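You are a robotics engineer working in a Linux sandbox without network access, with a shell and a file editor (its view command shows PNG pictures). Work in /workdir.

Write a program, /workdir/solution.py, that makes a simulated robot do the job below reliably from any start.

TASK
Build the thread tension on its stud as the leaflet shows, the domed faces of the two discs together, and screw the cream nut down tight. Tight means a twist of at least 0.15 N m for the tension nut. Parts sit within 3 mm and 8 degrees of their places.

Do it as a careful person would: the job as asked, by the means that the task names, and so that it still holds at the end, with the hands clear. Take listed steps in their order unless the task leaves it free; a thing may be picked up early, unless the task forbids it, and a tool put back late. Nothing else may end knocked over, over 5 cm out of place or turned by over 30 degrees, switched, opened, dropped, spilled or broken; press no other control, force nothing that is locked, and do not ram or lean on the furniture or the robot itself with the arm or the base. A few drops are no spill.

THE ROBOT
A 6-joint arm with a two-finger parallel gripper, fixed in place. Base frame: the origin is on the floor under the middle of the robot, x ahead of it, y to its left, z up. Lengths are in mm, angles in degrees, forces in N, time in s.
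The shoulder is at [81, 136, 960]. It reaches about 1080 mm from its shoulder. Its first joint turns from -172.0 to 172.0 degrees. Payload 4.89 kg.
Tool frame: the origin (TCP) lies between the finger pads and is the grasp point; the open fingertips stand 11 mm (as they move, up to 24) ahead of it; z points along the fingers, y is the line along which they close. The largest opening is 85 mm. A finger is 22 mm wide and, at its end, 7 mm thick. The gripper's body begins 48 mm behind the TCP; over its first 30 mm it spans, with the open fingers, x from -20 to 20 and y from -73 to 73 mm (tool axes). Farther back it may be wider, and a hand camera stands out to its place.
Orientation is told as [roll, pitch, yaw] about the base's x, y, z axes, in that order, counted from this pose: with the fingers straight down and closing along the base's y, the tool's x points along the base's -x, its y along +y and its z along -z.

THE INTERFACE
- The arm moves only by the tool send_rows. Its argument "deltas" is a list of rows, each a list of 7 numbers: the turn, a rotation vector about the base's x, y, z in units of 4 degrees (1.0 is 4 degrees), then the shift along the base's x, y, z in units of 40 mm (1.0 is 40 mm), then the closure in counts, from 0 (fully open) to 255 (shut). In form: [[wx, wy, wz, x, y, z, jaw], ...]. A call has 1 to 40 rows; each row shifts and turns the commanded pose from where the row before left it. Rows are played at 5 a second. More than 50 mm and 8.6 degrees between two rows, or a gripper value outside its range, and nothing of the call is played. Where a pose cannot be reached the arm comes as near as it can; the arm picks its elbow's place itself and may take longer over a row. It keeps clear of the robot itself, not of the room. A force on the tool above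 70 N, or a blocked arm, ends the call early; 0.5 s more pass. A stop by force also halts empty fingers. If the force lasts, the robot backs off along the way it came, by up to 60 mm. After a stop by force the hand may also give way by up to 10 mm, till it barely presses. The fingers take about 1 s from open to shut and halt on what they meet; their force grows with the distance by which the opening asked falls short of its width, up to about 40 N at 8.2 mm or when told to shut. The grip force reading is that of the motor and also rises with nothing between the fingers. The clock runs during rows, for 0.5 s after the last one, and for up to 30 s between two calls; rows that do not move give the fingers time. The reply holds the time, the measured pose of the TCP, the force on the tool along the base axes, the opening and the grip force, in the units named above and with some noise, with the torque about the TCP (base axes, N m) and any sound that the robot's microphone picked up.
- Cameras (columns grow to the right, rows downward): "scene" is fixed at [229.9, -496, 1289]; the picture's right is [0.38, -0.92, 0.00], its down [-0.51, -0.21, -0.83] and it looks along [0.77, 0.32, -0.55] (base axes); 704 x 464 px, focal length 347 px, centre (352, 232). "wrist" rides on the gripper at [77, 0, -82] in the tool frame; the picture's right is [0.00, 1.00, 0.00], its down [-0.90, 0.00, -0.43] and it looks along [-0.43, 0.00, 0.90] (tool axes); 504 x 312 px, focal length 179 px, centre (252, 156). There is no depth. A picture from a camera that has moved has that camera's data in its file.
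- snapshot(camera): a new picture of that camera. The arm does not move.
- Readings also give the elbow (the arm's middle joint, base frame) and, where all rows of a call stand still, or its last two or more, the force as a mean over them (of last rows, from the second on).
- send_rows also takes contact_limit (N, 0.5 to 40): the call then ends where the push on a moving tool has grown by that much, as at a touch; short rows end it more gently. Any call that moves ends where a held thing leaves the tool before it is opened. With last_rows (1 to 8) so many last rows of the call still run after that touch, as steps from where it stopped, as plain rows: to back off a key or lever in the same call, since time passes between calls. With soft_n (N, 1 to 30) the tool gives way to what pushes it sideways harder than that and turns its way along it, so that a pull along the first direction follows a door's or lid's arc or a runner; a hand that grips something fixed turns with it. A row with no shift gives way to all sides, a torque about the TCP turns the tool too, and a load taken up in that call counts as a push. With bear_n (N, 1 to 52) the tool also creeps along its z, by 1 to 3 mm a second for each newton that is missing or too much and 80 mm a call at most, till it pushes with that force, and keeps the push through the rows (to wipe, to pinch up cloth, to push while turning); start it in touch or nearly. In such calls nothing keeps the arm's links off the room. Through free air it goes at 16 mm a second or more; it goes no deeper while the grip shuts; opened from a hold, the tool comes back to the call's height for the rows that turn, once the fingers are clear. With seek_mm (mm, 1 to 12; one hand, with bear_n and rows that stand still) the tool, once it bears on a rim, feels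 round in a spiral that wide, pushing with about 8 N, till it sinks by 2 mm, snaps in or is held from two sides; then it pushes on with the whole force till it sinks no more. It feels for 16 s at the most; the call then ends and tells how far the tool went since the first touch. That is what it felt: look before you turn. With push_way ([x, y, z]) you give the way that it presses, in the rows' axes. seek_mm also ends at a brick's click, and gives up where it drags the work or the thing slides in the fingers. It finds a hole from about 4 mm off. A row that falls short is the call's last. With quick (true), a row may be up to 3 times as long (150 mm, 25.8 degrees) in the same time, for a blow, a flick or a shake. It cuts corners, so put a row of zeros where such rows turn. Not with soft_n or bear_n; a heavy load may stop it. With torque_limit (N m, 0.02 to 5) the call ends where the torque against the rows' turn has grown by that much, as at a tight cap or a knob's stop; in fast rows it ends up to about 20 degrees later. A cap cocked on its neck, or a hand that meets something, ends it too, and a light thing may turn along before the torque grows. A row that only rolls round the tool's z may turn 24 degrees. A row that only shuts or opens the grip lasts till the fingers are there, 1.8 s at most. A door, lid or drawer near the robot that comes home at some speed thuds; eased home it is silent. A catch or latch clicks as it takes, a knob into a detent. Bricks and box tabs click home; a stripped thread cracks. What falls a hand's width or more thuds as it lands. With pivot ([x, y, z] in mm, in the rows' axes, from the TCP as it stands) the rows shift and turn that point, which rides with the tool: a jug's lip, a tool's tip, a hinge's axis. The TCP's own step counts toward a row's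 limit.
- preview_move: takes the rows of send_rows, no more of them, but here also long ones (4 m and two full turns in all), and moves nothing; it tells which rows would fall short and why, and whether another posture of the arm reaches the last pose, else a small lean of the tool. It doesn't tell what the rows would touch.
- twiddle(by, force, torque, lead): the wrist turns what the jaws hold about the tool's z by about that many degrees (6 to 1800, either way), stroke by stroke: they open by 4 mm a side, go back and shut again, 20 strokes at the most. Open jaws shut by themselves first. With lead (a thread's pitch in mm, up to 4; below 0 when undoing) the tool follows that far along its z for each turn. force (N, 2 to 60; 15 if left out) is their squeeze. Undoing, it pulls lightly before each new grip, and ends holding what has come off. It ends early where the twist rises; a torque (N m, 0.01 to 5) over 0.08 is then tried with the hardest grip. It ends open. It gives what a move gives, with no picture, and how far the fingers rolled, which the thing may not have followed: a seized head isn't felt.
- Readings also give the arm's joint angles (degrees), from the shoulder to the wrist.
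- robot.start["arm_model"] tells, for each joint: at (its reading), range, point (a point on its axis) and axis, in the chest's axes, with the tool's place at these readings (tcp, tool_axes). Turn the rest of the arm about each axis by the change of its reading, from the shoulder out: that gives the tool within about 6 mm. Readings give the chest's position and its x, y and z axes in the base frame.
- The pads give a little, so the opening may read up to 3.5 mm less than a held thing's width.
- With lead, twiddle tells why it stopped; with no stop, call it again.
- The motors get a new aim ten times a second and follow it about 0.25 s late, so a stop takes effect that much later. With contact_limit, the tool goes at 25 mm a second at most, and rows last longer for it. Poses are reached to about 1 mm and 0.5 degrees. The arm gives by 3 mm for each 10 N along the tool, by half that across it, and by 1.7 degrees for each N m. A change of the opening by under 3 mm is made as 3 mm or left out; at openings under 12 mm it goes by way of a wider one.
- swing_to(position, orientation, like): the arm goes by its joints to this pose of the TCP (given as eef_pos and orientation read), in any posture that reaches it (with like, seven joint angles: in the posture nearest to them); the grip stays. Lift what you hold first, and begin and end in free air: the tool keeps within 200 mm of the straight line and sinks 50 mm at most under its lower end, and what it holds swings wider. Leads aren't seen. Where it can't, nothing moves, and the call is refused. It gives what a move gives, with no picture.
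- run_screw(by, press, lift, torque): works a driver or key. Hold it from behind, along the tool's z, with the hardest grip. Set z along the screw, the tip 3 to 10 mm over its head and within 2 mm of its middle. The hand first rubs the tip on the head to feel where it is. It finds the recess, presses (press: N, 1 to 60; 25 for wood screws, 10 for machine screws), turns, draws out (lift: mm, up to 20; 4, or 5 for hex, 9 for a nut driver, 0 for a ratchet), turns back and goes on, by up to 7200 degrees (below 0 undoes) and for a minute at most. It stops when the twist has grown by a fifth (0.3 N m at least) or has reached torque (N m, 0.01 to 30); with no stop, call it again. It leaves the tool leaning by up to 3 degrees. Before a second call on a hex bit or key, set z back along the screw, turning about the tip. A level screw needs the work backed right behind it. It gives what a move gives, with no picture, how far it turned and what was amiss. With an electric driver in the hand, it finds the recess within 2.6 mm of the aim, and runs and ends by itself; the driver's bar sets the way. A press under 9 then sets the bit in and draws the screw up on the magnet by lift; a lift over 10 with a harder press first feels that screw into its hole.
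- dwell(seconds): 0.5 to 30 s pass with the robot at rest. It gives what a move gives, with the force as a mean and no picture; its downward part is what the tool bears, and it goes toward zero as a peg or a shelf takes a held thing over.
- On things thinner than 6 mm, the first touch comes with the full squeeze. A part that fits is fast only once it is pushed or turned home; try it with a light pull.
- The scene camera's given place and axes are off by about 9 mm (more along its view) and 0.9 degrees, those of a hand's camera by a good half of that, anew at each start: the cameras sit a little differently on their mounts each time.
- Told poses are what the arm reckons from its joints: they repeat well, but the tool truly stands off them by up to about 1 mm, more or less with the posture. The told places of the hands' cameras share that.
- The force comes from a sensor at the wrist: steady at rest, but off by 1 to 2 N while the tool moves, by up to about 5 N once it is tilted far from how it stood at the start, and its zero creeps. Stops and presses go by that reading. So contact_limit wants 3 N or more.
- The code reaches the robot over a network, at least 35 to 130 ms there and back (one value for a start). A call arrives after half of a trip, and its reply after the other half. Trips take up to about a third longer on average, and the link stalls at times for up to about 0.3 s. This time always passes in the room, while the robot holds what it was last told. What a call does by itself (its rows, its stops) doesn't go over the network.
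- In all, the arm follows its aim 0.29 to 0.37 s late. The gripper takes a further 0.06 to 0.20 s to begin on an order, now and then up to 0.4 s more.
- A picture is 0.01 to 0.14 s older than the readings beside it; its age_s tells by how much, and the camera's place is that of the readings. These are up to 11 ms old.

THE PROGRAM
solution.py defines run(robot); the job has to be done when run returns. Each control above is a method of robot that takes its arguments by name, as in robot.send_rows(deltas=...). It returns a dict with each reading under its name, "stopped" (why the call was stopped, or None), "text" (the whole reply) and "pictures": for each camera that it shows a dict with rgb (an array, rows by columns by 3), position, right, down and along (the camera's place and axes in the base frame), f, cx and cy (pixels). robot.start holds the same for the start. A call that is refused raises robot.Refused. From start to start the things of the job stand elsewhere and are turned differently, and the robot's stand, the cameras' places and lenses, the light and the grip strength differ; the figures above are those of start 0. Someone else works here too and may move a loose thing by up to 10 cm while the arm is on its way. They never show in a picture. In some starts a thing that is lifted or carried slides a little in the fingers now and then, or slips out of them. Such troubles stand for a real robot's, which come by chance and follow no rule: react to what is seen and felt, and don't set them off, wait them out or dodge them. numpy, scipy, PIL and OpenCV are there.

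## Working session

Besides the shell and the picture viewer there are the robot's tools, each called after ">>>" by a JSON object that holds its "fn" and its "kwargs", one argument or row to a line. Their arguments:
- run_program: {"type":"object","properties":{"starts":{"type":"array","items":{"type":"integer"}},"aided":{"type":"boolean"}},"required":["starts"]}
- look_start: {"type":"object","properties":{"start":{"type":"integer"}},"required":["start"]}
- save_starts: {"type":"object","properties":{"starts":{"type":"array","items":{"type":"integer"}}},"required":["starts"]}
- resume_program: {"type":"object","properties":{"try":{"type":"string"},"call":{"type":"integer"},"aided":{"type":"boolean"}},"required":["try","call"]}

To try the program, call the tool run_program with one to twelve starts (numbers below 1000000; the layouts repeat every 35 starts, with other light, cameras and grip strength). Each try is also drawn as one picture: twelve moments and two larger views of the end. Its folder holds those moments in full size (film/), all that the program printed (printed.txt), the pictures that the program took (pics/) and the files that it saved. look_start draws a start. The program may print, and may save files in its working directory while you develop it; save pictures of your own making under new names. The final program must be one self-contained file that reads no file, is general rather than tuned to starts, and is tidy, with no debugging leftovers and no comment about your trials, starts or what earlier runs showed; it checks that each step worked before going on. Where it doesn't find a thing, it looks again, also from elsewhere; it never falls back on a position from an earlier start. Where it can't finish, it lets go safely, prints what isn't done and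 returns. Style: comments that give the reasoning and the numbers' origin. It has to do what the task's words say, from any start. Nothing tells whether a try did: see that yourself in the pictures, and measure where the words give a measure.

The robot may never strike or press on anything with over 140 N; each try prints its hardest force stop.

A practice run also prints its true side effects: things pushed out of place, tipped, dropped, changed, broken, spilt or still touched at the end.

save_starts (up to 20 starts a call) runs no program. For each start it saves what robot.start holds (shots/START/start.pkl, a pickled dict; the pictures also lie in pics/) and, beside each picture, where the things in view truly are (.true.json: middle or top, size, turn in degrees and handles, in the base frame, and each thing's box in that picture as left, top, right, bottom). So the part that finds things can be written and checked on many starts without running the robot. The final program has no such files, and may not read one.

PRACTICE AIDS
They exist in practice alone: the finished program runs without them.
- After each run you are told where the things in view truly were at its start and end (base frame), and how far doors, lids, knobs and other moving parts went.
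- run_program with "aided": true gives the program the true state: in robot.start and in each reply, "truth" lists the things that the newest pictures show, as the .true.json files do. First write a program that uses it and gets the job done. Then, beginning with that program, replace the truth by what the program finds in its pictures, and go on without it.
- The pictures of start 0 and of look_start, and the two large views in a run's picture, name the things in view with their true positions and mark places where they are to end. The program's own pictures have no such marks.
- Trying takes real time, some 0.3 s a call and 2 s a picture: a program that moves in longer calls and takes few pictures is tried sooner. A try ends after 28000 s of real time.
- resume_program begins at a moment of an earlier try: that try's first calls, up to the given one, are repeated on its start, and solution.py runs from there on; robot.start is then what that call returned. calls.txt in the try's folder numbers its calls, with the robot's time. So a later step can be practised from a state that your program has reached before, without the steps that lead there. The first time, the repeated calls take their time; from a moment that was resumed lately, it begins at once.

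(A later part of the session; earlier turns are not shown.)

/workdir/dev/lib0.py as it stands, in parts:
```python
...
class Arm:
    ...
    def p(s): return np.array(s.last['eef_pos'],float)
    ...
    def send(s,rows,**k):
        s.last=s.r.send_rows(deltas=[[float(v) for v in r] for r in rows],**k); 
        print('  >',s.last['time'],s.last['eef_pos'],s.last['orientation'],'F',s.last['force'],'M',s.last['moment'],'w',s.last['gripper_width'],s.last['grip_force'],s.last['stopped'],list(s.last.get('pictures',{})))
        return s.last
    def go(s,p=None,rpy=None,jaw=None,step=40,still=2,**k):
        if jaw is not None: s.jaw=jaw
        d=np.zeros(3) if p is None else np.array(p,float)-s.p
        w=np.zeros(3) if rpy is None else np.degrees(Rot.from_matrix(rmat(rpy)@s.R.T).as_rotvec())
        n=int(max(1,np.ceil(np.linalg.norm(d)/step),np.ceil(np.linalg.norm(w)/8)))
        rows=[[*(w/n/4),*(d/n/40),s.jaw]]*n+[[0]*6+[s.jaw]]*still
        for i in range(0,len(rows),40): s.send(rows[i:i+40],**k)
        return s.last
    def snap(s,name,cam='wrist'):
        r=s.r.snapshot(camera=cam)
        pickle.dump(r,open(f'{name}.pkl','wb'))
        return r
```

View /workdir/runs/004_start0/film.png

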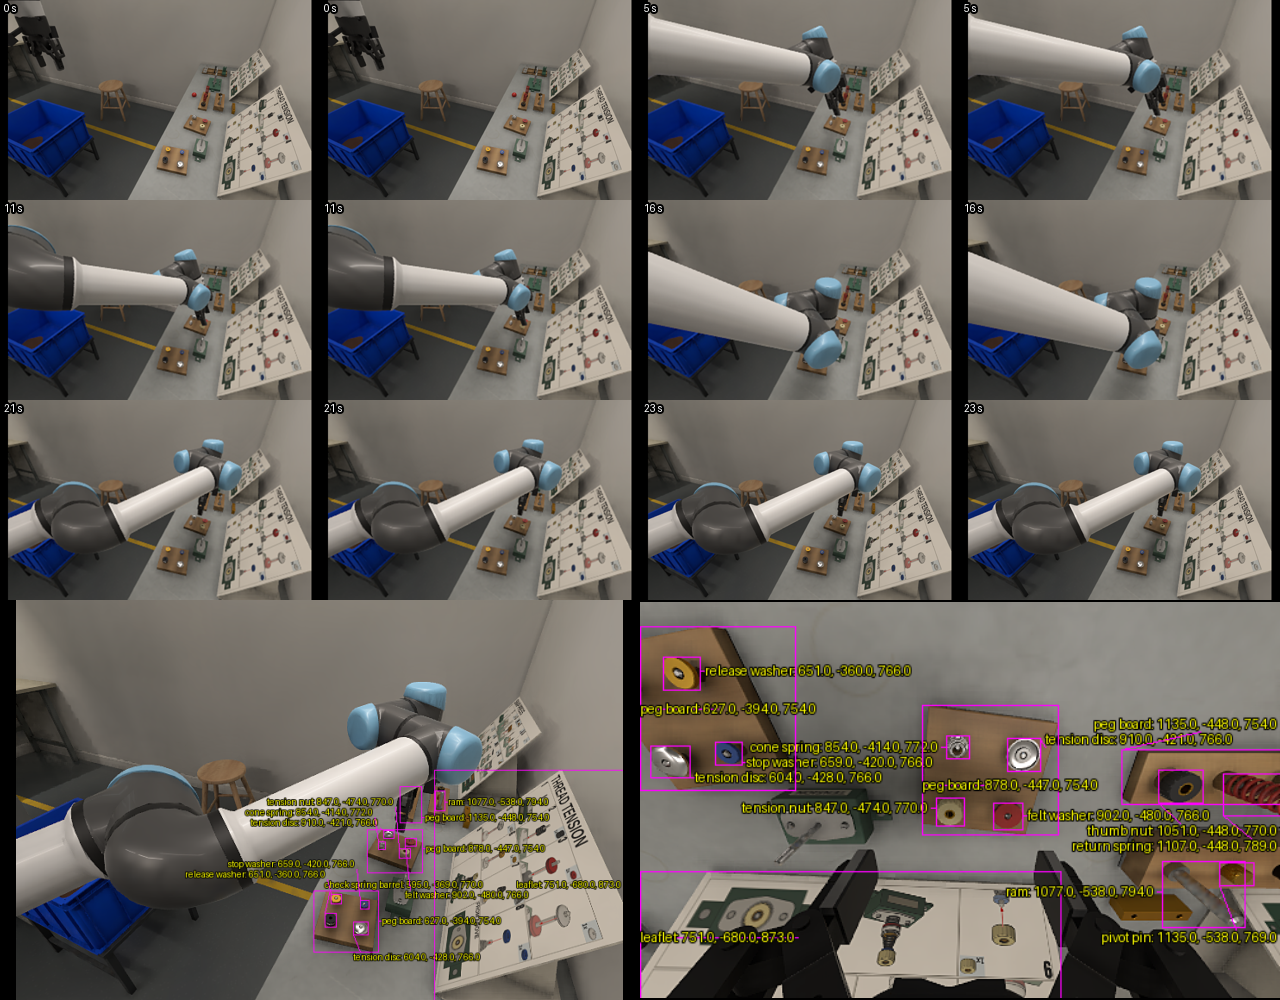

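```bash
cd /workdir; cat > dev/mont.py <<'E'
import sys,pickle
from PIL import Image
out=sys.argv[1]; sc=float(sys.argv[2]); cols=int(sys.argv[3]); fs=sys.argv[4:]
ims=[]
for f in fs:
    if f.endswith('.pkl'):
        r=pickle.load(open(f,'rb')); p=list(r['pictures'].values())[0] if 'pictures' in r else r
        im=Image.fromarray(p['rgb'])
    else: im=Image.open(f).convert('RGB')
    if im.size[0]==504: im=im.rotate(180)
    ims.append(im.resize((int(im.size[0]*sc),int(im.size[1]*sc)),Image.BICUBIC))
w=max(i.size[0] for i in ims);h=max(i.size[1] for i in ims)
W=Image.new('RGB',(w*cols,h*((len(ims)+cols-1)//cols)))
for i,im in enumerate(ims): W.paste(im,(w*(i%cols),h*(i//cols)))
W.save(out)
E
d=runs/004_start0; python3 dev/mont.py dev/m1.png 2 2 $d/c.pkl $d/d.pkl $d/f.pkl $d/e.pkl;  python3 dev/mont.py dev/m2.png 2 2 $d/g.pkl $d/h.pkl $d/i.pkl $d/k.pkl; python3 -c "
import pickle
for n in 'hik':
  for t in pickle.load(open('runs/004_start0/%s.pkl'%n,'rb'))['truth']: print(t)
"
```

```text
{'name': 'check spring barrel', 'centre': [595.0, -369.0, 770.0], 'size': [22.0, 21.0, 12.0], 'yaw': -172.0, 'tilt': 0, 'foot_top_z': [764.0, 776.0]}
{'name': 'felt washer', 'centre': [902.0, -480.0, 766.0], 'size': [28.0, 27.0, 4.0], 'yaw': 173.0, 'tilt': 0, 'foot_top_z': [764.0, 768.0]}
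{'name': 'tension disc', 'centre': [604.0, -428.0, 766.0], 'size': [28.0, 27.0, 4.0], 'yaw': -172.0, 'tilt': 0, 'foot_top_z': [764.0, 768.0]}
{'name': 'tension disc', 'centre': [910.0, -421.0, 766.0], 'size': [28.0, 27.0, 4.0], 'yaw': 173.0, 'tilt': 180, 'foot_top_z': [764.0, 768.0]}
{'name': 'release washer', 'centre': [651.0, -360.0, 766.0], 'size': [21.0, 20.0, 4.0], 'yaw': -172.0, 'tilt': 0, 'foot_top_z': [764.0, 768.0]}
{'name': 'cone spring', 'centre': [854.0, -414.0, 772.0], 'size': [20.0, 19.0, 16.0], 'yaw': 173.0, 'tilt': 0, 'foot_top_z': [764.0, 780.0]}
{'name': 'stop washer', 'centre': [659.0, -420.0, 766.0], 'size': [18.0, 17.0, 4.0], 'yaw': -172.0, 'tilt': 0, 'foot_top_z': [764.0, 768.0]}
{'name': 'tension nut', 'centre': [847.0, -474.0, 770.0], 'size': [25.0, 25.0, 12.0], 'yaw': 173.0, 'tilt': 0, 'foot_top_z': [764.0, 776.0]}
{'name': 'peg board', 'centre': [627.0, -394.0, 754.0], 'size': [112.0, 116.0, 29.0], 'yaw': -172.0, 'tilt': 0, 'foot_top_z': [740.0, 769.0]}
{'name': 'peg board', 'centre': [878.0, -447.0, 754.0], 'size': [112.0, 116.0, 29.0], 'yaw': 173.0, 'tilt': 0, 'foot_top_z': [740.0, 769.0]}
{'name': 'yellow plug', 'centre': [395.0, -557.0, 748.0], 'size': [16.0, 16.0, 72.0], 'yaw': 180.0, 'tilt': 90, 'foot_top_z': [740.0, 756.0]}
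{'name': 'leaflet', 'centre': [751.0, -680.0, 873.0], 'size': [420.0, 193.0, 265.0], 'yaw': 177.0, 'tilt': 0, 'foot_top_z': [740.0, 1005.0]}
{'name': 'yellow lead', 'centre': [340.0, -424.0, 743.0], 'corners': [[377.0, -359.0, 742.0], [301.0, -364.0, 742.0], [285.0, -523.0, 748.0], [395.0, -523.0, 748.0]], 'top_z': 748.0}
{'name': 'thumb nut', 'centre': [1051.0, -448.0, 770.0], 'size': [28.0, 28.0, 13.0], 'yaw': 180.0, 'tilt': 0, 'foot_top_z': [764.0, 777.0]}
{'name': 'check spring barrel', 'centre': [595.0, -369.0, 770.0], 'size': [22.0, 21.0, 12.0], 'yaw': -172.0, 'tilt': 0, 'foot_top_z': [764.0, 776.0]}
{'name': 'felt washer', 'centre': [902.0, -480.0, 766.0], 'size': [28.0, 27.0, 4.0], 'yaw': 173.0, 'tilt': 0, 'foot_top_z': [764.0, 768.0]}
{'name': 'tension disc', 'centre': [604.0, -428.0, 766.0], 'size': [28.0, 27.0, 4.0], 'yaw': -172.0, 'tilt': 0, 'foot_top_z': [764.0, 768.0]}
{'name': 'tension disc', 'centre': [910.0, -421.0, 766.0], 'size': [28.0, 27.0, 4.0], 'yaw': 173.0, 'tilt': 180, 'foot_top_z': [764.0, 768.0]}
{'name': 'release washer', 'centre': [651.0, -360.0, 766.0], 'size': [21.0, 20.0, 4.0], 'yaw': -172.0, 'tilt': 0, 'foot_top_z': [764.0, 768.0]}
{'name': 'cone spring', 'centre': [854.0, -414.0, 772.0], 'size': [20.0, 19.0, 16.0], 'yaw': 173.0, 'tilt': 0, 'foot_top_z': [764.0, 780.0]}
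{'name': 'stop washer', 'centre': [659.0, -420.0, 766.0], 'size': [18.0, 17.0, 4.0], 'yaw': -172.0, 'tilt': 0, 'foot_top_z': [764.0, 768.0]}
{'name': 'tension nut', 'centre': [847.0, -474.0, 770.0], 'size': [25.0, 25.0, 12.0], 'yaw': 173.0, 'tilt': 0, 'foot_top_z': [764.0, 776.0]}
{'name': 'peg board', 'centre': [878.0, -447.0, 754.0], 'size': [112.0, 116.0, 29.0], 'yaw': 173.0, 'tilt': 0, 'foot_top_z': [740.0, 769.0]}
{'name': 'peg board', 'centre': [627.0, -394.0, 754.0], 'size': [112.0, 116.0, 29.0], 'yaw': -172.0, 'tilt': 0, 'foot_top_z': [740.0, 769.0]}
{'name': 'leaflet', 'centre': [751.0, -680.0, 873.0], 'size': [420.0, 193.0, 265.0], 'yaw': 177.0, 'tilt': 0, 'foot_top_z': [740.0, 1005.0]}
{'name': 'thumb nut', 'centre': [1051.0, -448.0, 770.0], 'size': [28.0, 28.0, 13.0], 'yaw': 180.0, 'tilt': 0, 'foot_top_z': [764.0, 777.0]}
{'name': 'ram', 'centre': [1077.0, -538.0, 794.0], 'size': [20.0, 20.0, 88.0], 'yaw': -180.0, 'tilt': 0, 'foot_top_z': [750.0, 838.0]}
{'name': 'return spring', 'centre': [1107.0, -448.0, 789.0], 'size': [21.0, 20.0, 50.0], 'yaw': 180.0, 'tilt': 0, 'foot_top_z': [764.0, 814.0]}
{'name': 'yellow plug', 'centre': [395.0, -557.0, 748.0], 'size': [16.0, 16.0, 72.0], 'yaw': 180.0, 'tilt': 90, 'foot_top_z': [740.0, 756.0]}
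{'name': 'edge fence', 'centre': [1100.0, -623.0, 753.0], 'size': [84.0, 16.0, 27.0], 'yaw': 180.0, 'tilt': 0, 'foot_top_z': [740.0, 767.0]}
{'name': 'check spring barrel', 'centre': [595.0, -369.0, 770.0], 'size': [22.0, 21.0, 12.0], 'yaw': -172.0, 'tilt': 0, 'foot_top_z': [764.0, 776.0]}
{'name': 'felt washer', 'centre': [902.0, -480.0, 766.0], 'size': [28.0, 27.0, 4.0], 'yaw': 173.0, 'tilt': 0, 'foot_top_z': [764.0, 768.0]}
{'name': 'tension disc', 'centre': [604.0, -428.0, 766.0], 'size': [28.0, 27.0, 4.0], 'yaw': -172.0, 'tilt': 0, 'foot_top_z': [764.0, 768.0]}
{'name': 'tension disc', 'centre': [910.0, -421.0, 766.0], 'size': [28.0, 27.0, 4.0], 'yaw': 173.0, 'tilt': 180, 'foot_top_z': [764.0, 768.0]}
{'name': 'release washer', 'centre': [651.0, -360.0, 766.0], 'size': [21.0, 20.0, 4.0], 'yaw': -172.0, 'tilt': 0, 'foot_top_z': [764.0, 768.0]}
{'name': 'cone spring', 'centre': [854.0, -414.0, 772.0], 'size': [20.0, 19.0, 16.0], 'yaw': 173.0, 'tilt': 0, 'foot_top_z': [764.0, 780.0]}
{'name': 'stop washer', 'centre': [659.0, -420.0, 766.0], 'size': [18.0, 17.0, 4.0], 'yaw': -172.0, 'tilt': 0, 'foot_top_z': [764.0, 768.0]}
{'name': 'tension nut', 'centre': [847.0, -474.0, 770.0], 'size': [25.0, 25.0, 12.0], 'yaw': 173.0, 'tilt': 0, 'foot_top_z': [764.0, 776.0]}
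{'name': 'peg board', 'centre': [878.0, -447.0, 754.0], 'size': [112.0, 116.0, 29.0], 'yaw': 173.0, 'tilt': 0, 'foot_top_z': [740.0, 769.0]}
{'name': 'thumb nut', 'centre': [1051.0, -448.0, 770.0], 'size': [28.0, 28.0, 13.0], 'yaw': 180.0, 'tilt': 0, 'foot_top_z': [764.0, 777.0]}
{'name': 'leaflet', 'centre': [751.0, -680.0, 873.0], 'size': [420.0, 193.0, 265.0], 'yaw': 177.0, 'tilt': 0, 'foot_top_z': [740.0, 1005.0]}
{'name': 'ram', 'centre': [1077.0, -538.0, 794.0], 'size': [20.0, 20.0, 88.0], 'yaw': -180.0, 'tilt': 0, 'foot_top_z': [750.0, 838.0]}
{'name': 'peg board', 'centre': [627.0, -394.0, 754.0], 'size': [112.0, 116.0, 29.0], 'yaw': -172.0, 'tilt': 0, 'foot_top_z': [740.0, 769.0]}
{'name': 'return spring', 'centre': [1107.0, -448.0, 789.0], 'size': [21.0, 20.0, 50.0], 'yaw': 180.0, 'tilt': 0, 'foot_top_z': [764.0, 814.0]}
{'name': 'peg board', 'centre': [1135.0, -448.0, 754.0], 'size': [216.0, 52.0, 29.0], 'yaw': -180.0, 'tilt': 0, 'foot_top_z': [740.0, 769.0]}
{'name': 'pivot pin', 'centre': [1135.0, -538.0, 769.0], 'size': [18.0, 18.0, 41.0], 'yaw': 180.0, 'tilt': 0, 'foot_top_z': [749.0, 790.0]}
```

View /workdir/dev/m1.png

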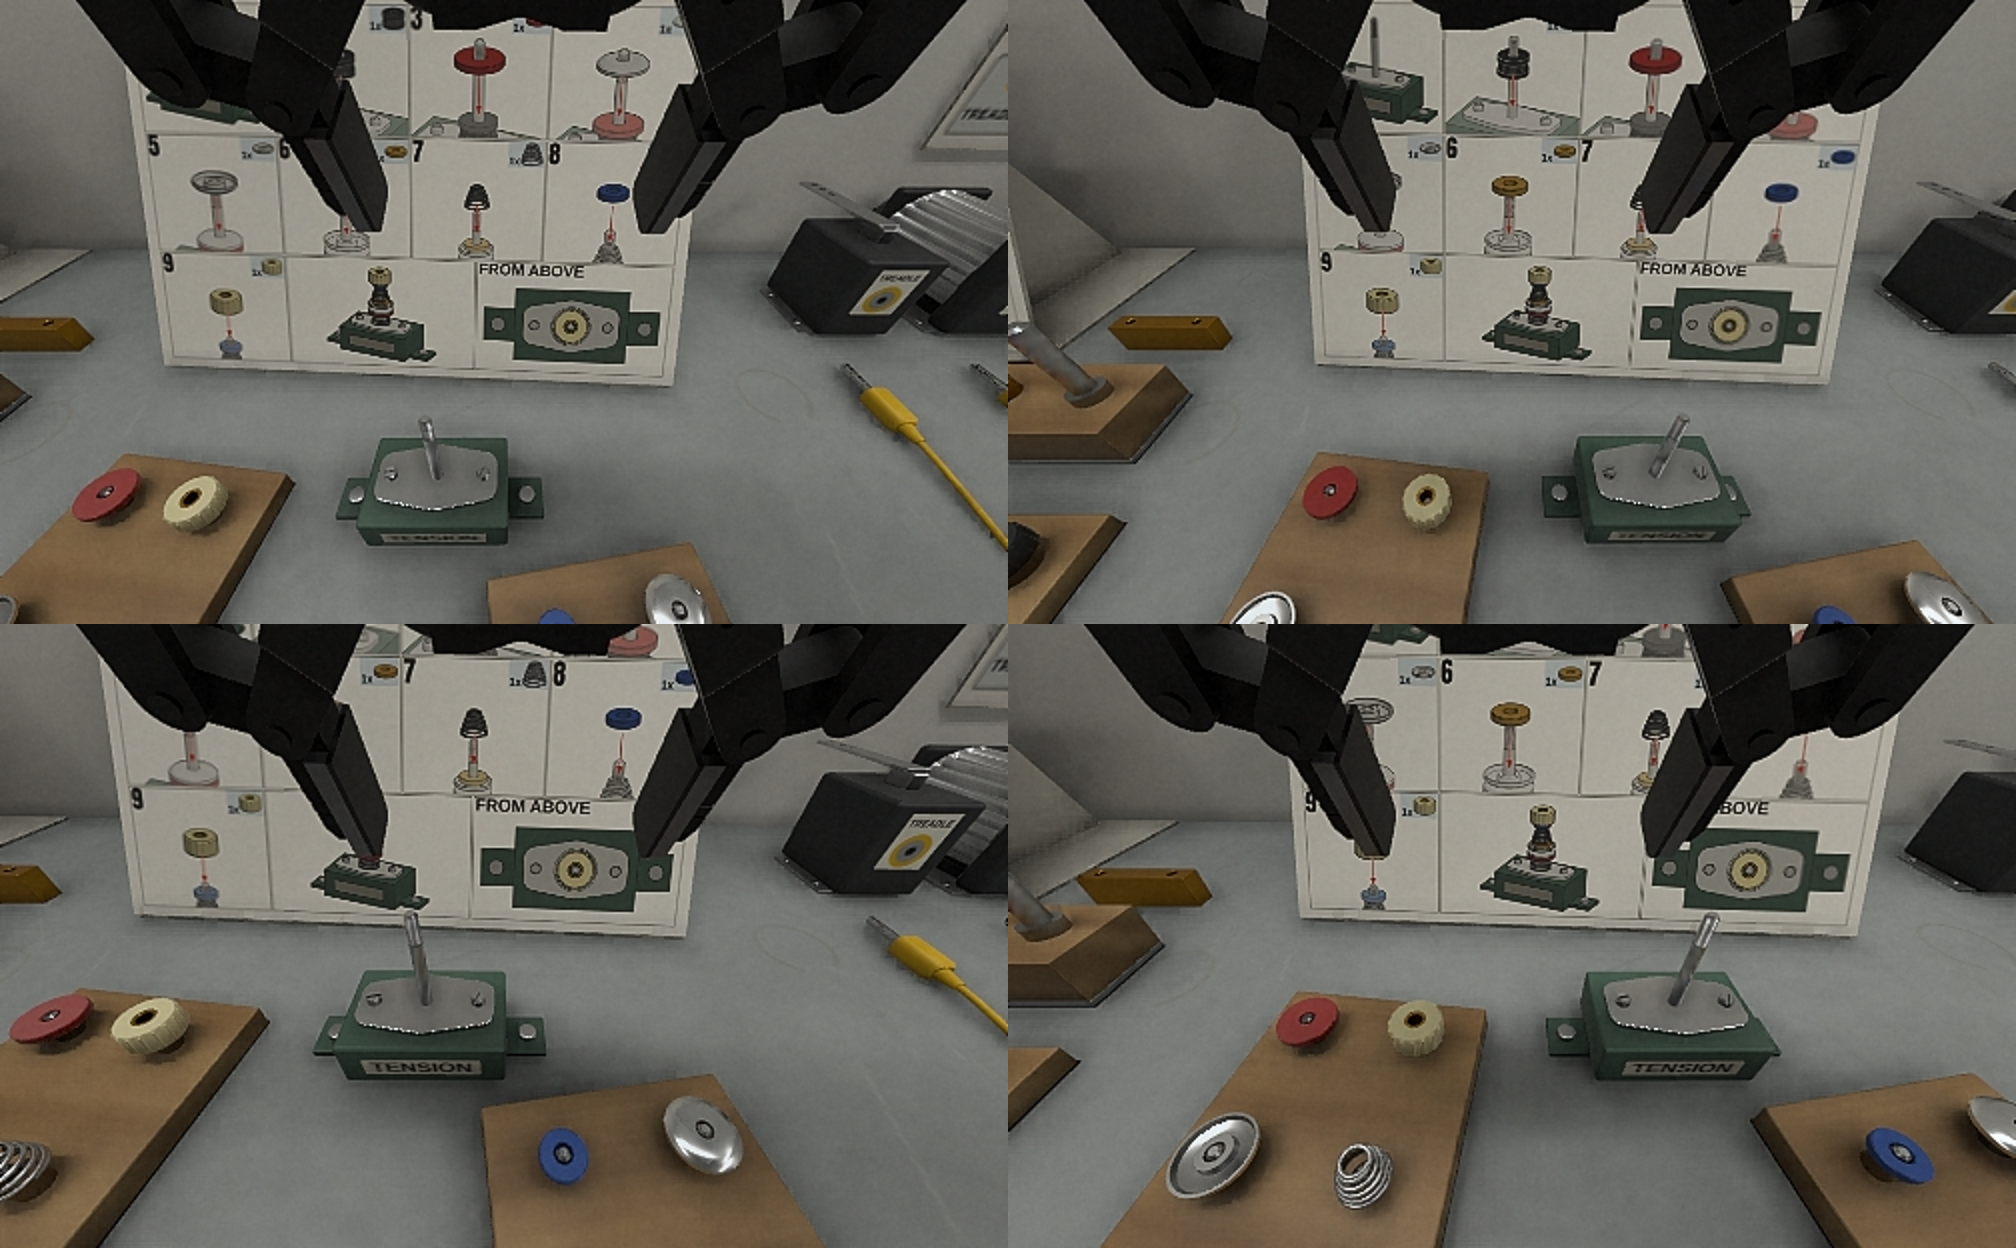

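View /workdir/dev/m2.png

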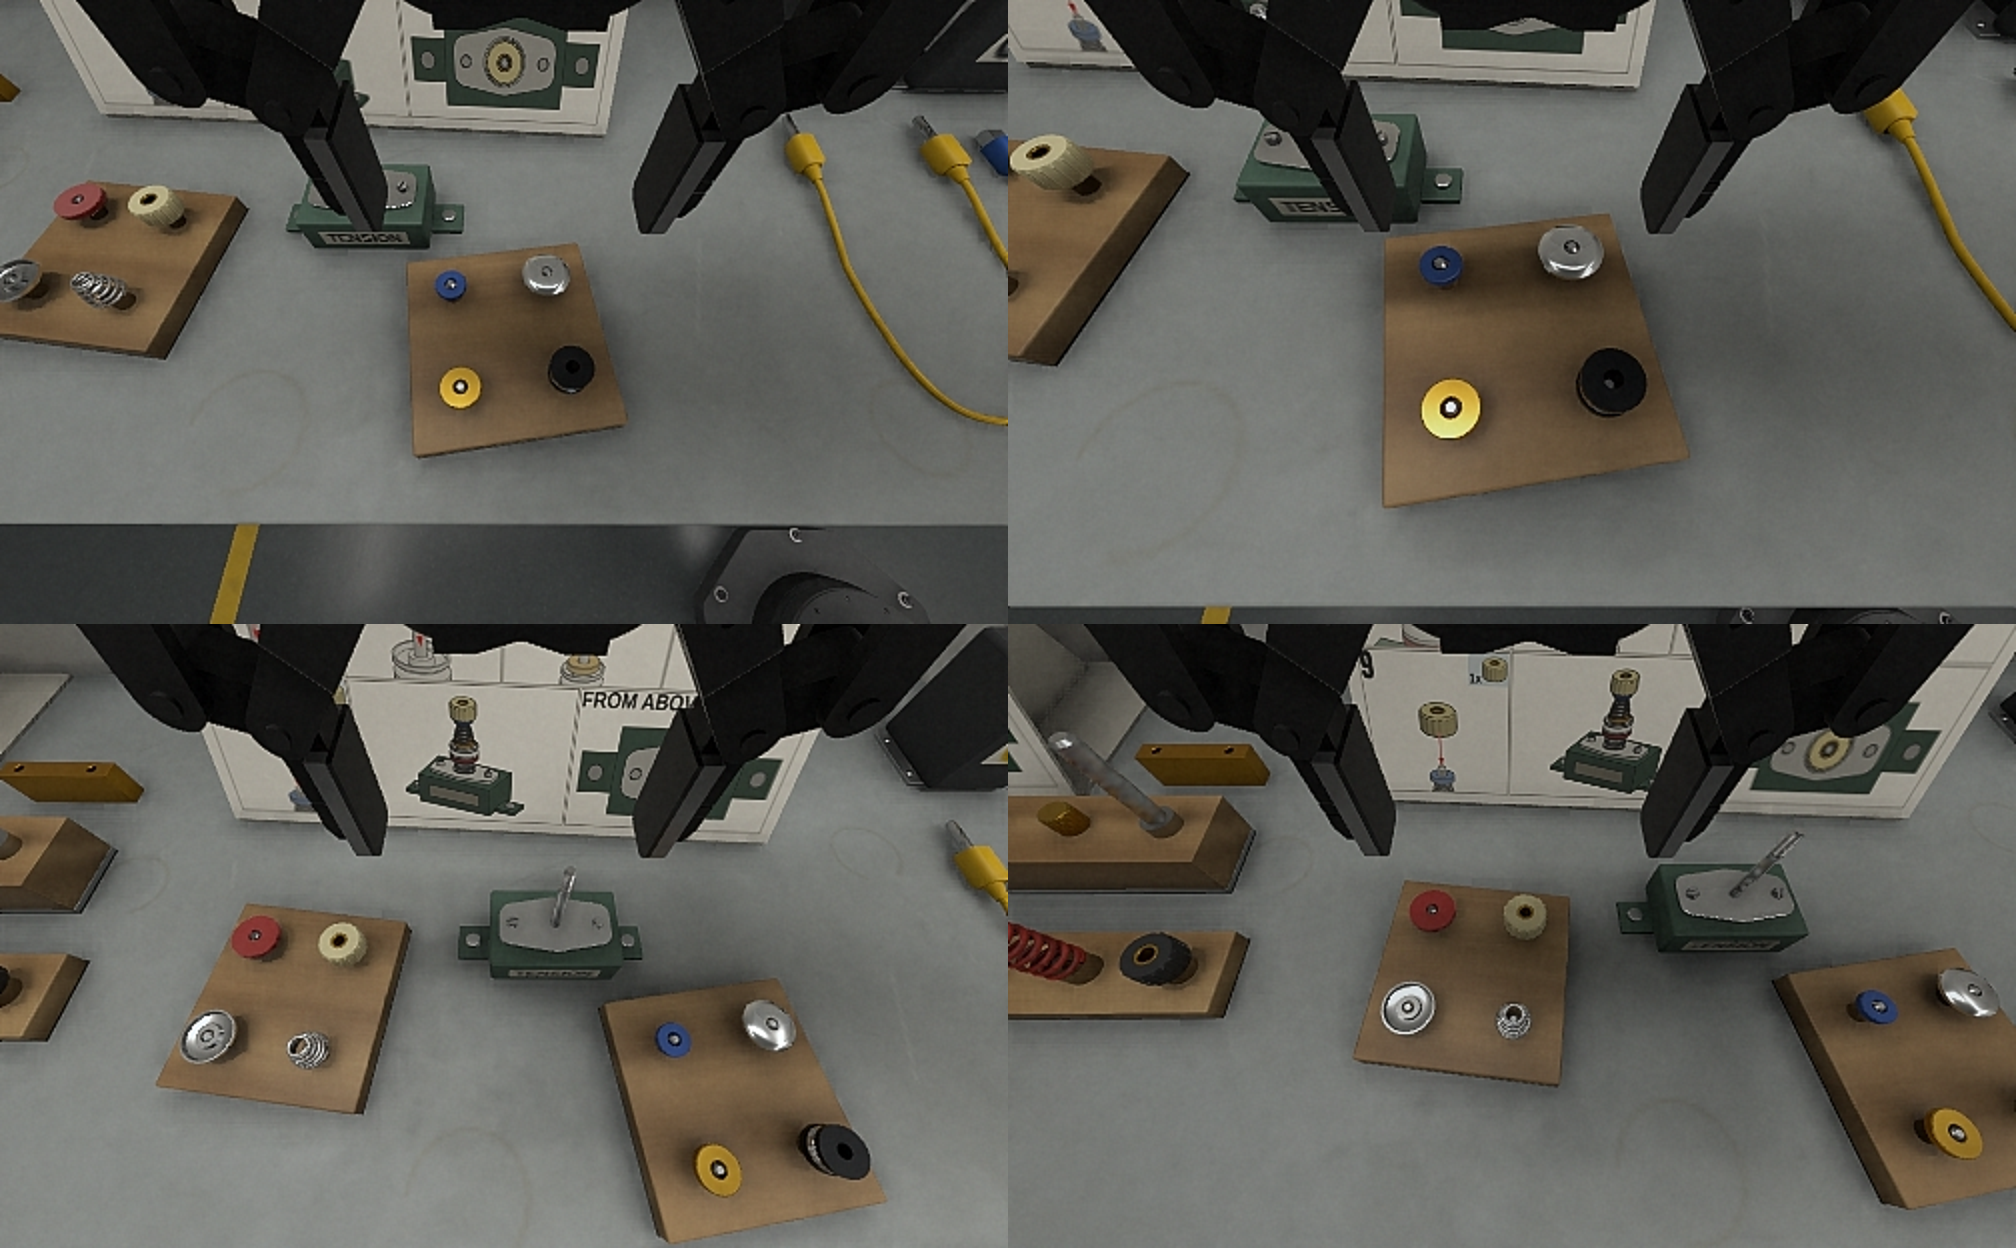

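```bash
cd /workdir; cat dev/lib0.py > solution.py; cat >> solution.py <<'E'
def run(robot):
    a=Arm(robot)
    a.go([700,-330,1000],[0,0,-30]); 
    a.go([730,-340,800],[0,0,-30],jaw=180); print(a.last['text'])
    for i in range(3): a.send([[0]*6+[a.jaw]]*2)
    print('small moves')
    for d in ([0.3,0,0],[0.3,0,0],[0,0.3,0],[0,0.3,0],[0,0,0.3],[-1,0,0],[0,-1,0],[0,0,-1],[5,0,0],[-5,0,0]):
        a.send([[0,0,0,*(np.array(d)/40),a.jaw]]+[[0]*6+[a.jaw]]*2)
    for jaw in (180,140,100):
        a.go(jaw=jaw,still=4)
        a.send([[0,0,0,0,0,-2/40,a.jaw]]*25,contact_limit=4); print(a.last['text'])
        r=robot.dwell(seconds=1); print(r['text']); a.last=r
        a.go(a.p+[0,0,15])
    a.go([730,-340,900],jaw=0)
    S=np.array([735,-487,0])
    k=0
    for yaw,pitch,z,back in ((-90,0,865,0),(-90,0,900,20),(-45,0,865,0),(0,0,865,0),(30,0,865,0),(-135,0,865,0),(-170,0,865,0),(-90,-35,850,20),(-45,-35,850,20),(-90,20,865,20)):
        d=np.array([np.cos(np.radians(yaw)),np.sin(np.radians(yaw)),0])
        a.go(S-d*back+[0,0,z],[0,pitch,yaw],still=5); a.snap(f's{k}'); k+=1
    a.go([627,-400,900],[0,0,-90])
    for yaw in (-90,-30,30,-160):
        a.go([627,-394,830],[0,0,yaw],still=5); a.snap(f's{k}'); k+=1
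    a.go([650,-400,900],[0,0,-60])
E
```

```text
(no output)
```

>>> {"fn": "run_program", "kwargs": {
  "starts": [0],
  "aided": true
}}

```text
start 0: the program ran to its end; ended at 97 s after 58 calls; force stops 0; side effects: none; picture: runs/005_start0/film.png
truly, at the start (base frame, mm): check spring barrel middle [595.0, -369.0, 770.0], turned -172.0 degrees; felt washer middle [902.0, -480.0, 766.0], turned 173.0 degrees; tension disc middle [604.0, -428.0, 766.0], turned -172.0 degrees; tension disc middle [910.0, -421.0, 766.0], turned 173.0 degrees; release washer middle [651.0, -360.0, 766.0], turned -172.0 degrees; cone spring middle [854.0, -414.0, 772.0], turned 173.0 degrees; stop washer middle [659.0, -420.0, 766.0], turned -172.0 degrees; tension nut middle [847.0, -474.0, 770.0], turned 173.0 degrees
truly, at the end (base frame, mm): check spring barrel middle [595.0, -369.0, 770.0], turned -172.0 degrees; felt washer middle [902.0, -480.0, 766.0], turned 173.0 degrees; tension disc middle [604.0, -428.0, 766.0], turned -172.0 degrees; tension disc middle [910.0, -421.0, 766.0], turned 173.0 degrees; release washer middle [651.0, -360.0, 766.0], turned -172.0 degrees; cone spring middle [854.0, -414.0, 772.0], turned 173.0 degrees; stop washer middle [659.0, -420.0, 766.0], turned -172.0 degrees; tension nut middle [847.0, -474.0, 770.0], turned 173.0 degrees; peg board middle [627.0, -394.0, 754.0], turned -172.0 degrees; peg board middle [878.0, -447.0, 754.0], turned 173.0 degrees; yellow plug middle [395.0, -557.0, 748.0], turned 180.0 degrees; yellow lead middle [340.0, -424.0, 743.0]; leaflet middle [751.0, -680.0, 873.0], turned 177.0 degrees; thumb nut middle [1051.0, -448.0, 770.0], turned 180.0 degrees
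tool changed by as much as was asked; the commanded pose now lies on the row's line, as far along as the tool got
time: 45.3
eef_pos: [730.2, -339.6, 760.5]
orientation: [-0.1, -0.3, -30.0]
force: [0.0, 0.4, 0.2]
mean force: [0.05, 0.2, 0.18]
moment: [-0.05, 0.01, -0.01]
gripper_width: 52.0
grip_force: 0.1
joint angles: [-37.1, 49.5, 0.0, 77.1, 126.9, 90.0, -7.1]
elbow: [321.9, -190.1, 1236.0]
chest position: [-0.1, 0.0, 960.0]
chest axes: [[1.0, 0.0, 0.0], [0.0, 1.0, 0.0], [0.0, 0.0, 1.0]]
  > 46.6 [729.8, -339.5, 775.3] [-0.1, -0.3, -30.0] F [0.1, 0.0, -0.6] M [-0.01, 0.02, -0.03] w 52.0 0.0 None []
  > 48.5 [729.9, -339.8, 900.4] [-0.1, -0.3, -30.0] F [0.4, 0.4, -0.4] M [-0.09, 0.06, 0.0] w 84.8 0.0 None []
  > 51.8 [734.8, -487.2, 865.1] [-0.1, -0.2, -90.0] F [0.2, 0.3, -0.4] M [-0.05, 0.03, -0.01] w 84.8 0.3 None []
  > 53.9 [735.1, -467.4, 899.6] [0.2, 0.5, -90.0] F [0.2, 0.0, -0.1] M [-0.01, 0.02, 0.01] w 84.8 0.2 None []
  > 56.9 [735.5, -486.9, 864.8] [0.0, -0.3, -45.2] F [-0.2, 0.2, 0.0] M [-0.05, -0.02, -0.01] w 84.8 0.1 None []
  > 59.9 [734.5, -487.3, 864.7] [-0.3, 0.0, -0.1] F [0.2, 0.2, 0.0] M [-0.04, 0.03, 0.0] w 84.8 0.0 None []
  > 62.4 [735.1, -486.2, 864.9] [0.1, 0.0, 30.2] F [-0.2, 0.3, -0.1] M [-0.04, -0.05, -0.01] w 84.8 0.1 None []
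  > 68.4 [734.8, -486.1, 865.1] [0.1, 0.0, -135.0] F [0.2, -0.2, 0.0] M [0.02, 0.05, -0.01] w 84.8 0.0 None []
  > 71.2 [735.3, -487.2, 865.4] [0.1, 0.0, -169.8] F [0.1, 0.1, -0.4] M [-0.04, 0.02, 0.01] w 84.8 0.1 None []
  > 75.1 [734.9, -468.1, 849.7] [-0.1, -34.9, -90.2] F [-1.6, 0.6, -0.8] M [-0.18, -0.16, 0.16] w 84.8 0.0 None []
  > 78.1 [720.9, -472.4, 850.4] [0.5, -35.0, -45.4] F [-1.4, -0.3, -0.2] M [0.0, -0.15, 0.14] w 84.8 0.0 None []
  > 81.7 [735.5, -467.3, 864.5] [-0.1, 19.9, -89.9] F [1.3, 0.1, 0.3] M [-0.01, 0.15, 0.04] w 84.8 0.0 None []
  > 83.6 [627.1, -399.8, 899.5] [-0.1, 0.0, -89.9] F [0.2, -0.1, -0.2] M [0.01, 0.03, -0.01] w 84.8 0.0 None []
  > 85.7 [627.2, -394.5, 830.2] [-0.1, 0.0, -89.9] F [0.0, 0.3, 0.0] M [-0.06, -0.01, 0.0] w 84.8 0.0 None []
  > 89.1 [626.8, -393.8, 830.3] [0.0, 0.0, -30.4] F [0.2, 0.0, 0.1] M [-0.02, 0.04, 0.01] w 84.8 0.0 None []
  > 92.5 [626.8, -393.8, 830.4] [0.1, 0.3, 30.4] F [-0.3, 0.1, -0.1] M [-0.02, -0.03, -0.04] w 84.8 0.1 None []
  > 96.0 [628.3, -392.0, 830.5] [0.7, 0.1, 129.7] F [-0.1, 0.1, 0.1] M [-0.04, 0.0, 0.0] w 84.8 0.0 None []
  > 97.0 [629.2, -391.7, 830.6] [0.7, 0.1, 129.6] F [-0.3, 0.2, 0.1] M [-0.02, -0.04, -0.02] w 84.8 0.0 None []
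```

```bash
cd /workdir; grep -v -e '^chest' -e '^elbow' -e '^joint' runs/005_start0/printed.txt | head -120
```

```text
  > 3.3 [699.6, -330.5, 999.9] [0.1, 0.3, -30.0] F [-0.2, 0.2, 0.0] M [-0.03, -0.02, 0.0] w 85.1 0.0 None []
  > 5.6 [730.0, -339.6, 800.0] [-0.1, -0.3, -30.0] F [0.2, 0.1, 0.6] M [-0.03, 0.03, 0.02] w 24.8 0.0 None []
time: 5.6
eef_pos: [730.0, -339.6, 800.0]
orientation: [-0.1, -0.3, -30.0]
force: [0.2, 0.1, 0.6]
mean force: [0.56, 0.08, 0.01]
moment: [-0.03, 0.03, 0.02]
gripper_width: 24.8
grip_force: 0.0
  > 6.7 [730.0, -339.6, 800.1] [-0.1, -0.3, -30.0] F [0.3, 0.2, 0.5] M [-0.03, 0.05, 0.01] w 24.8 0.0 None []
  > 7.8 [730.0, -339.6, 800.1] [-0.1, -0.3, -30.0] F [0.1, 0.0, 0.6] M [-0.01, 0.02, 0.02] w 24.8 0.1 None []
  > 8.8 [730.0, -339.6, 800.1] [-0.1, -0.3, -30.0] F [0.2, 0.1, 0.4] M [-0.03, 0.04, 0.02] w 24.8 0.1 None []
small moves
  > 10.1 [730.0, -339.6, 800.1] [-0.1, -0.3, -30.0] F [0.1, 0.2, 0.4] M [-0.04, 0.01, 0.01] w 24.8 0.0 None []
  > 11.4 [731.1, -339.3, 800.0] [-0.1, -0.3, -30.0] F [0.1, 0.1, 0.4] M [-0.03, 0.0, 0.0] w 24.8 0.1 None []
  > 12.8 [731.1, -339.3, 800.1] [-0.1, -0.3, -30.0] F [0.0, 0.3, 0.1] M [-0.05, -0.02, 0.0] w 24.8 0.0 None []
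  > 14.1 [731.1, -339.3, 800.1] [-0.1, -0.3, -30.0] F [0.1, 0.3, 0.1] M [-0.06, 0.0, 0.01] w 24.8 0.0 None []
  > 15.3 [731.1, -339.3, 800.1] [-0.1, -0.3, -30.0] F [-0.2, 0.1, 0.4] M [-0.03, -0.04, 0.01] w 24.8 0.1 None []
  > 16.6 [729.6, -338.8, 800.1] [-0.1, -0.3, -30.0] F [0.2, 0.3, 0.3] M [-0.03, 0.02, 0.0] w 24.8 0.1 None []
  > 17.9 [730.1, -339.6, 800.0] [-0.1, -0.3, -30.0] F [0.0, 0.1, 0.0] M [-0.01, -0.01, 0.0] w 24.8 0.1 None []
  > 19.2 [730.0, -339.8, 799.1] [-0.1, -0.3, -30.0] F [0.0, 0.2, 0.4] M [-0.04, 0.0, 0.0] w 24.8 0.0 None []
  > 20.5 [734.6, -340.0, 799.1] [-0.1, -0.3, -30.0] F [0.1, 0.3, 0.1] M [-0.08, 0.02, 0.01] w 24.8 0.1 None []
  > 21.8 [730.1, -339.8, 799.3] [-0.1, -0.3, -30.0] F [0.0, 0.0, -0.1] M [-0.03, 0.0, 0.01] w 24.8 0.2 None []
  > 23.5 [730.1, -339.8, 799.3] [-0.1, -0.3, -30.0] F [0.3, 0.2, 0.2] M [-0.06, 0.04, 0.01] w 24.8 0.1 None []
  > 28.2 [730.2, -339.5, 763.7] [0.0, -0.2, -30.0] F [0.1, 0.3, 0.6] M [-0.03, 0.02, 0.0] w 24.8 0.0 stopped in row 21: the force on the tool changed by as much as was asked; the commanded pose now lies on the row's line, as far along as the tool got []
time: 28.2
eef_pos: [730.2, -339.5, 763.7]
orientation: [0.0, -0.2, -30.0]
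force: [0.1, 0.3, 0.6]
moment: [-0.03, 0.02, 0.0]
gripper_width: 24.8
grip_force: 0.0
stopped in row 21: the force on the tool changed by as much as was asked; the commanded pose now lies on the row's line, as far along as the tool got
time: 29.8
eef_pos: [730.2, -339.5, 763.7]
orientation: [-0.1, -0.3, -30.0]
force: [0.1, 0.1, 0.1]
mean force: [0.08, 0.26, 0.3]
moment: [-0.02, 0.01, -0.01]
gripper_width: 24.8
grip_force: 0.1
  > 31.1 [730.1, -339.6, 778.2] [-0.1, -0.3, -30.0] F [0.2, 0.1, -0.6] M [-0.03, 0.06, -0.02] w 24.8 0.2 None []
  > 33.2 [730.1, -339.6, 778.1] [-0.1, -0.3, -30.0] F [0.0, 0.0, -0.5] M [-0.02, 0.03, -0.02] w 38.7 0.0 None []
  > 35.9 [729.9, -339.5, 762.3] [0.0, -0.2, -30.0] F [-0.1, 0.1, 0.4] M [-0.01, -0.02, -0.01] w 38.7 0.1 stopped in row 11: the force on the tool changed by as much as was asked; the commanded pose now lies on the row's line, as far along as the tool got []
time: 35.9
eef_pos: [729.9, -339.5, 762.3]
orientation: [0.0, -0.2, -30.0]
force: [-0.1, 0.1, 0.4]
moment: [-0.01, -0.02, -0.01]
gripper_width: 38.7
grip_force: 0.1
stopped in row 11: the force on the tool changed by as much as was asked; the commanded pose now lies on the row's line, as far along as the tool got
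time: 37.5
eef_pos: [729.9, -339.5, 762.3]
orientation: [-0.1, -0.3, -30.0]
force: [0.0, 0.1, 0.3]
mean force: [-0.01, 0.2, 0.55]
moment: [0.0, 0.0, -0.01]
gripper_width: 38.7
grip_force: 0.0
  > 38.8 [729.6, -339.6, 777.4] [-0.1, -0.3, -30.0] F [0.2, 0.3, -0.4] M [-0.06, 0.02, -0.04] w 38.7 0.2 None []
  > 41.0 [729.6, -339.6, 777.3] [-0.1, -0.3, -30.0] F [0.2, 0.2, -0.4] M [-0.04, 0.01, -0.04] w 52.0 0.1 None []
  > 43.8 [730.2, -339.6, 760.5] [0.0, -0.2, -30.0] F [0.1, 0.0, 0.4] M [-0.02, 0.01, -0.01] w 52.0 0.1 stopped in row 11: the force on the tool changed by as much as was asked; the commanded pose now lies on the row's line, as far along as the tool got []
time: 43.8
eef_pos: [730.2, -339.6, 760.5]
orientation: [0.0, -0.2, -30.0]
force: [0.1, 0.0, 0.4]
moment: [-0.02, 0.01, -0.01]
gripper_width: 52.0
grip_force: 0.1
stopped in row 11: the force on the tool changed by as much as was asked; the commanded pose now lies on the row's line, as far along as the tool got
time: 45.3
eef_pos: [730.2, -339.6, 760.5]
orientation: [-0.1, -0.3, -30.0]
force: [0.0, 0.4, 0.2]
mean force: [0.05, 0.2, 0.18]
moment: [-0.05, 0.01, -0.01]
gripper_width: 52.0
grip_force: 0.1
  > 46.6 [729.8, -339.5, 775.3] [-0.1, -0.3, -30.0] F [0.1, 0.0, -0.6] M [-0.01, 0.02, -0.03] w 52.0 0.0 None []
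  > 48.5 [729.9, -339.8, 900.4] [-0.1, -0.3, -30.0] F [0.4, 0.4, -0.4] M [-0.09, 0.06, 0.0] w 84.8 0.0 None []
  > 51.8 [734.8, -487.2, 865.1] [-0.1, -0.2, -90.0] F [0.2, 0.3, -0.4] M [-0.05, 0.03, -0.01] w 84.8 0.3 None []
  > 53.9 [735.1, -467.4, 899.6] [0.2, 0.5, -90.0] F [0.2, 0.0, -0.1] M [-0.01, 0.02, 0.01] w 84.8 0.2 None []
  > 56.9 [735.5, -486.9, 864.8] [0.0, -0.3, -45.2] F [-0.2, 0.2, 0.0] M [-0.05, -0.02, -0.01] w 84.8 0.1 None []
  > 59.9 [734.5, -487.3, 864.7] [-0.3, 0.0, -0.1] F [0.2, 0.2, 0.0] M [-0.04, 0.03, 0.0] w 84.8 0.0 None []
  > 62.4 [735.1, -486.2, 864.9] [0.1, 0.0, 30.2] F [-0.2, 0.3, -0.1] M [-0.04, -0.05, -0.01] w 84.8 0.1 None []
  > 68.4 [734.8, -486.1, 865.1] [0.1, 0.0, -135.0] F [0.2, -0.2, 0.0] M [0.02, 0.05, -0.01] w 84.8 0.0 None []
  > 71.2 [735.3, -487.2, 865.4] [0.1, 0.0, -169.8] F [0.1, 0.1, -0.4] M [-0.04, 0.02, 0.01] w 84.8 0.1 None []
  > 75.1 [734.9, -468.1, 849.7] [-0.1, -34.9, -90.2] F [-1.6, 0.6, -0.8] M [-0.18, -0.16, 0.16] w 84.8 0.0 None []
  > 78.1 [720.9, -472.4, 850.4] [0.5, -35.0, -45.4] F [-1.4, -0.3, -0.2] M [0.0, -0.15, 0.14] w 84.8 0.0 None []
  > 81.7 [735.5, -467.3, 864.5] [-0.1, 19.9, -89.9] F [1.3, 0.1, 0.3] M [-0.01, 0.15, 0.04] w 84.8 0.0 None []
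  > 83.6 [627.1, -399.8, 899.5] [-0.1, 0.0, -89.9] F [0.2, -0.1, -0.2] M [0.01, 0.03, -0.01] w 84.8 0.0 None []
  > 85.7 [627.2, -394.5, 830.2] [-0.1, 0.0, -89.9] F [0.0, 0.3, 0.0] M [-0.06, -0.01, 0.0] w 84.8 0.0 None []
  > 89.1 [626.8, -393.8, 830.3] [0.0, 0.0, -30.4] F [0.2, 0.0, 0.1] M [-0.02, 0.04, 0.01] w 84.8 0.0 None []
  > 92.5 [626.8, -393.8, 830.4] [0.1, 0.3, 30.4] F [-0.3, 0.1, -0.1] M [-0.02, -0.03, -0.04] w 84.8 0.1 None []
  > 96.0 [628.3, -392.0, 830.5] [0.7, 0.1, 129.7] F [-0.1, 0.1, 0.1] M [-0.04, 0.0, 0.0] w 84.8 0.0 None []
  > 97.0 [629.2, -391.7, 830.6] [0.7, 0.1, 129.6] F [-0.3, 0.2, 0.1] M [-0.02, -0.04, -0.02] w 84.8 0.0 None []
```

```bash
cd /workdir; d=runs/005_start0; python3 dev/mont.py dev/m1.png 1.35 3 $d/s{0,1,2,3,4,5,6,7,8,9,10,11}.pkl
```

```text
(no output)
```

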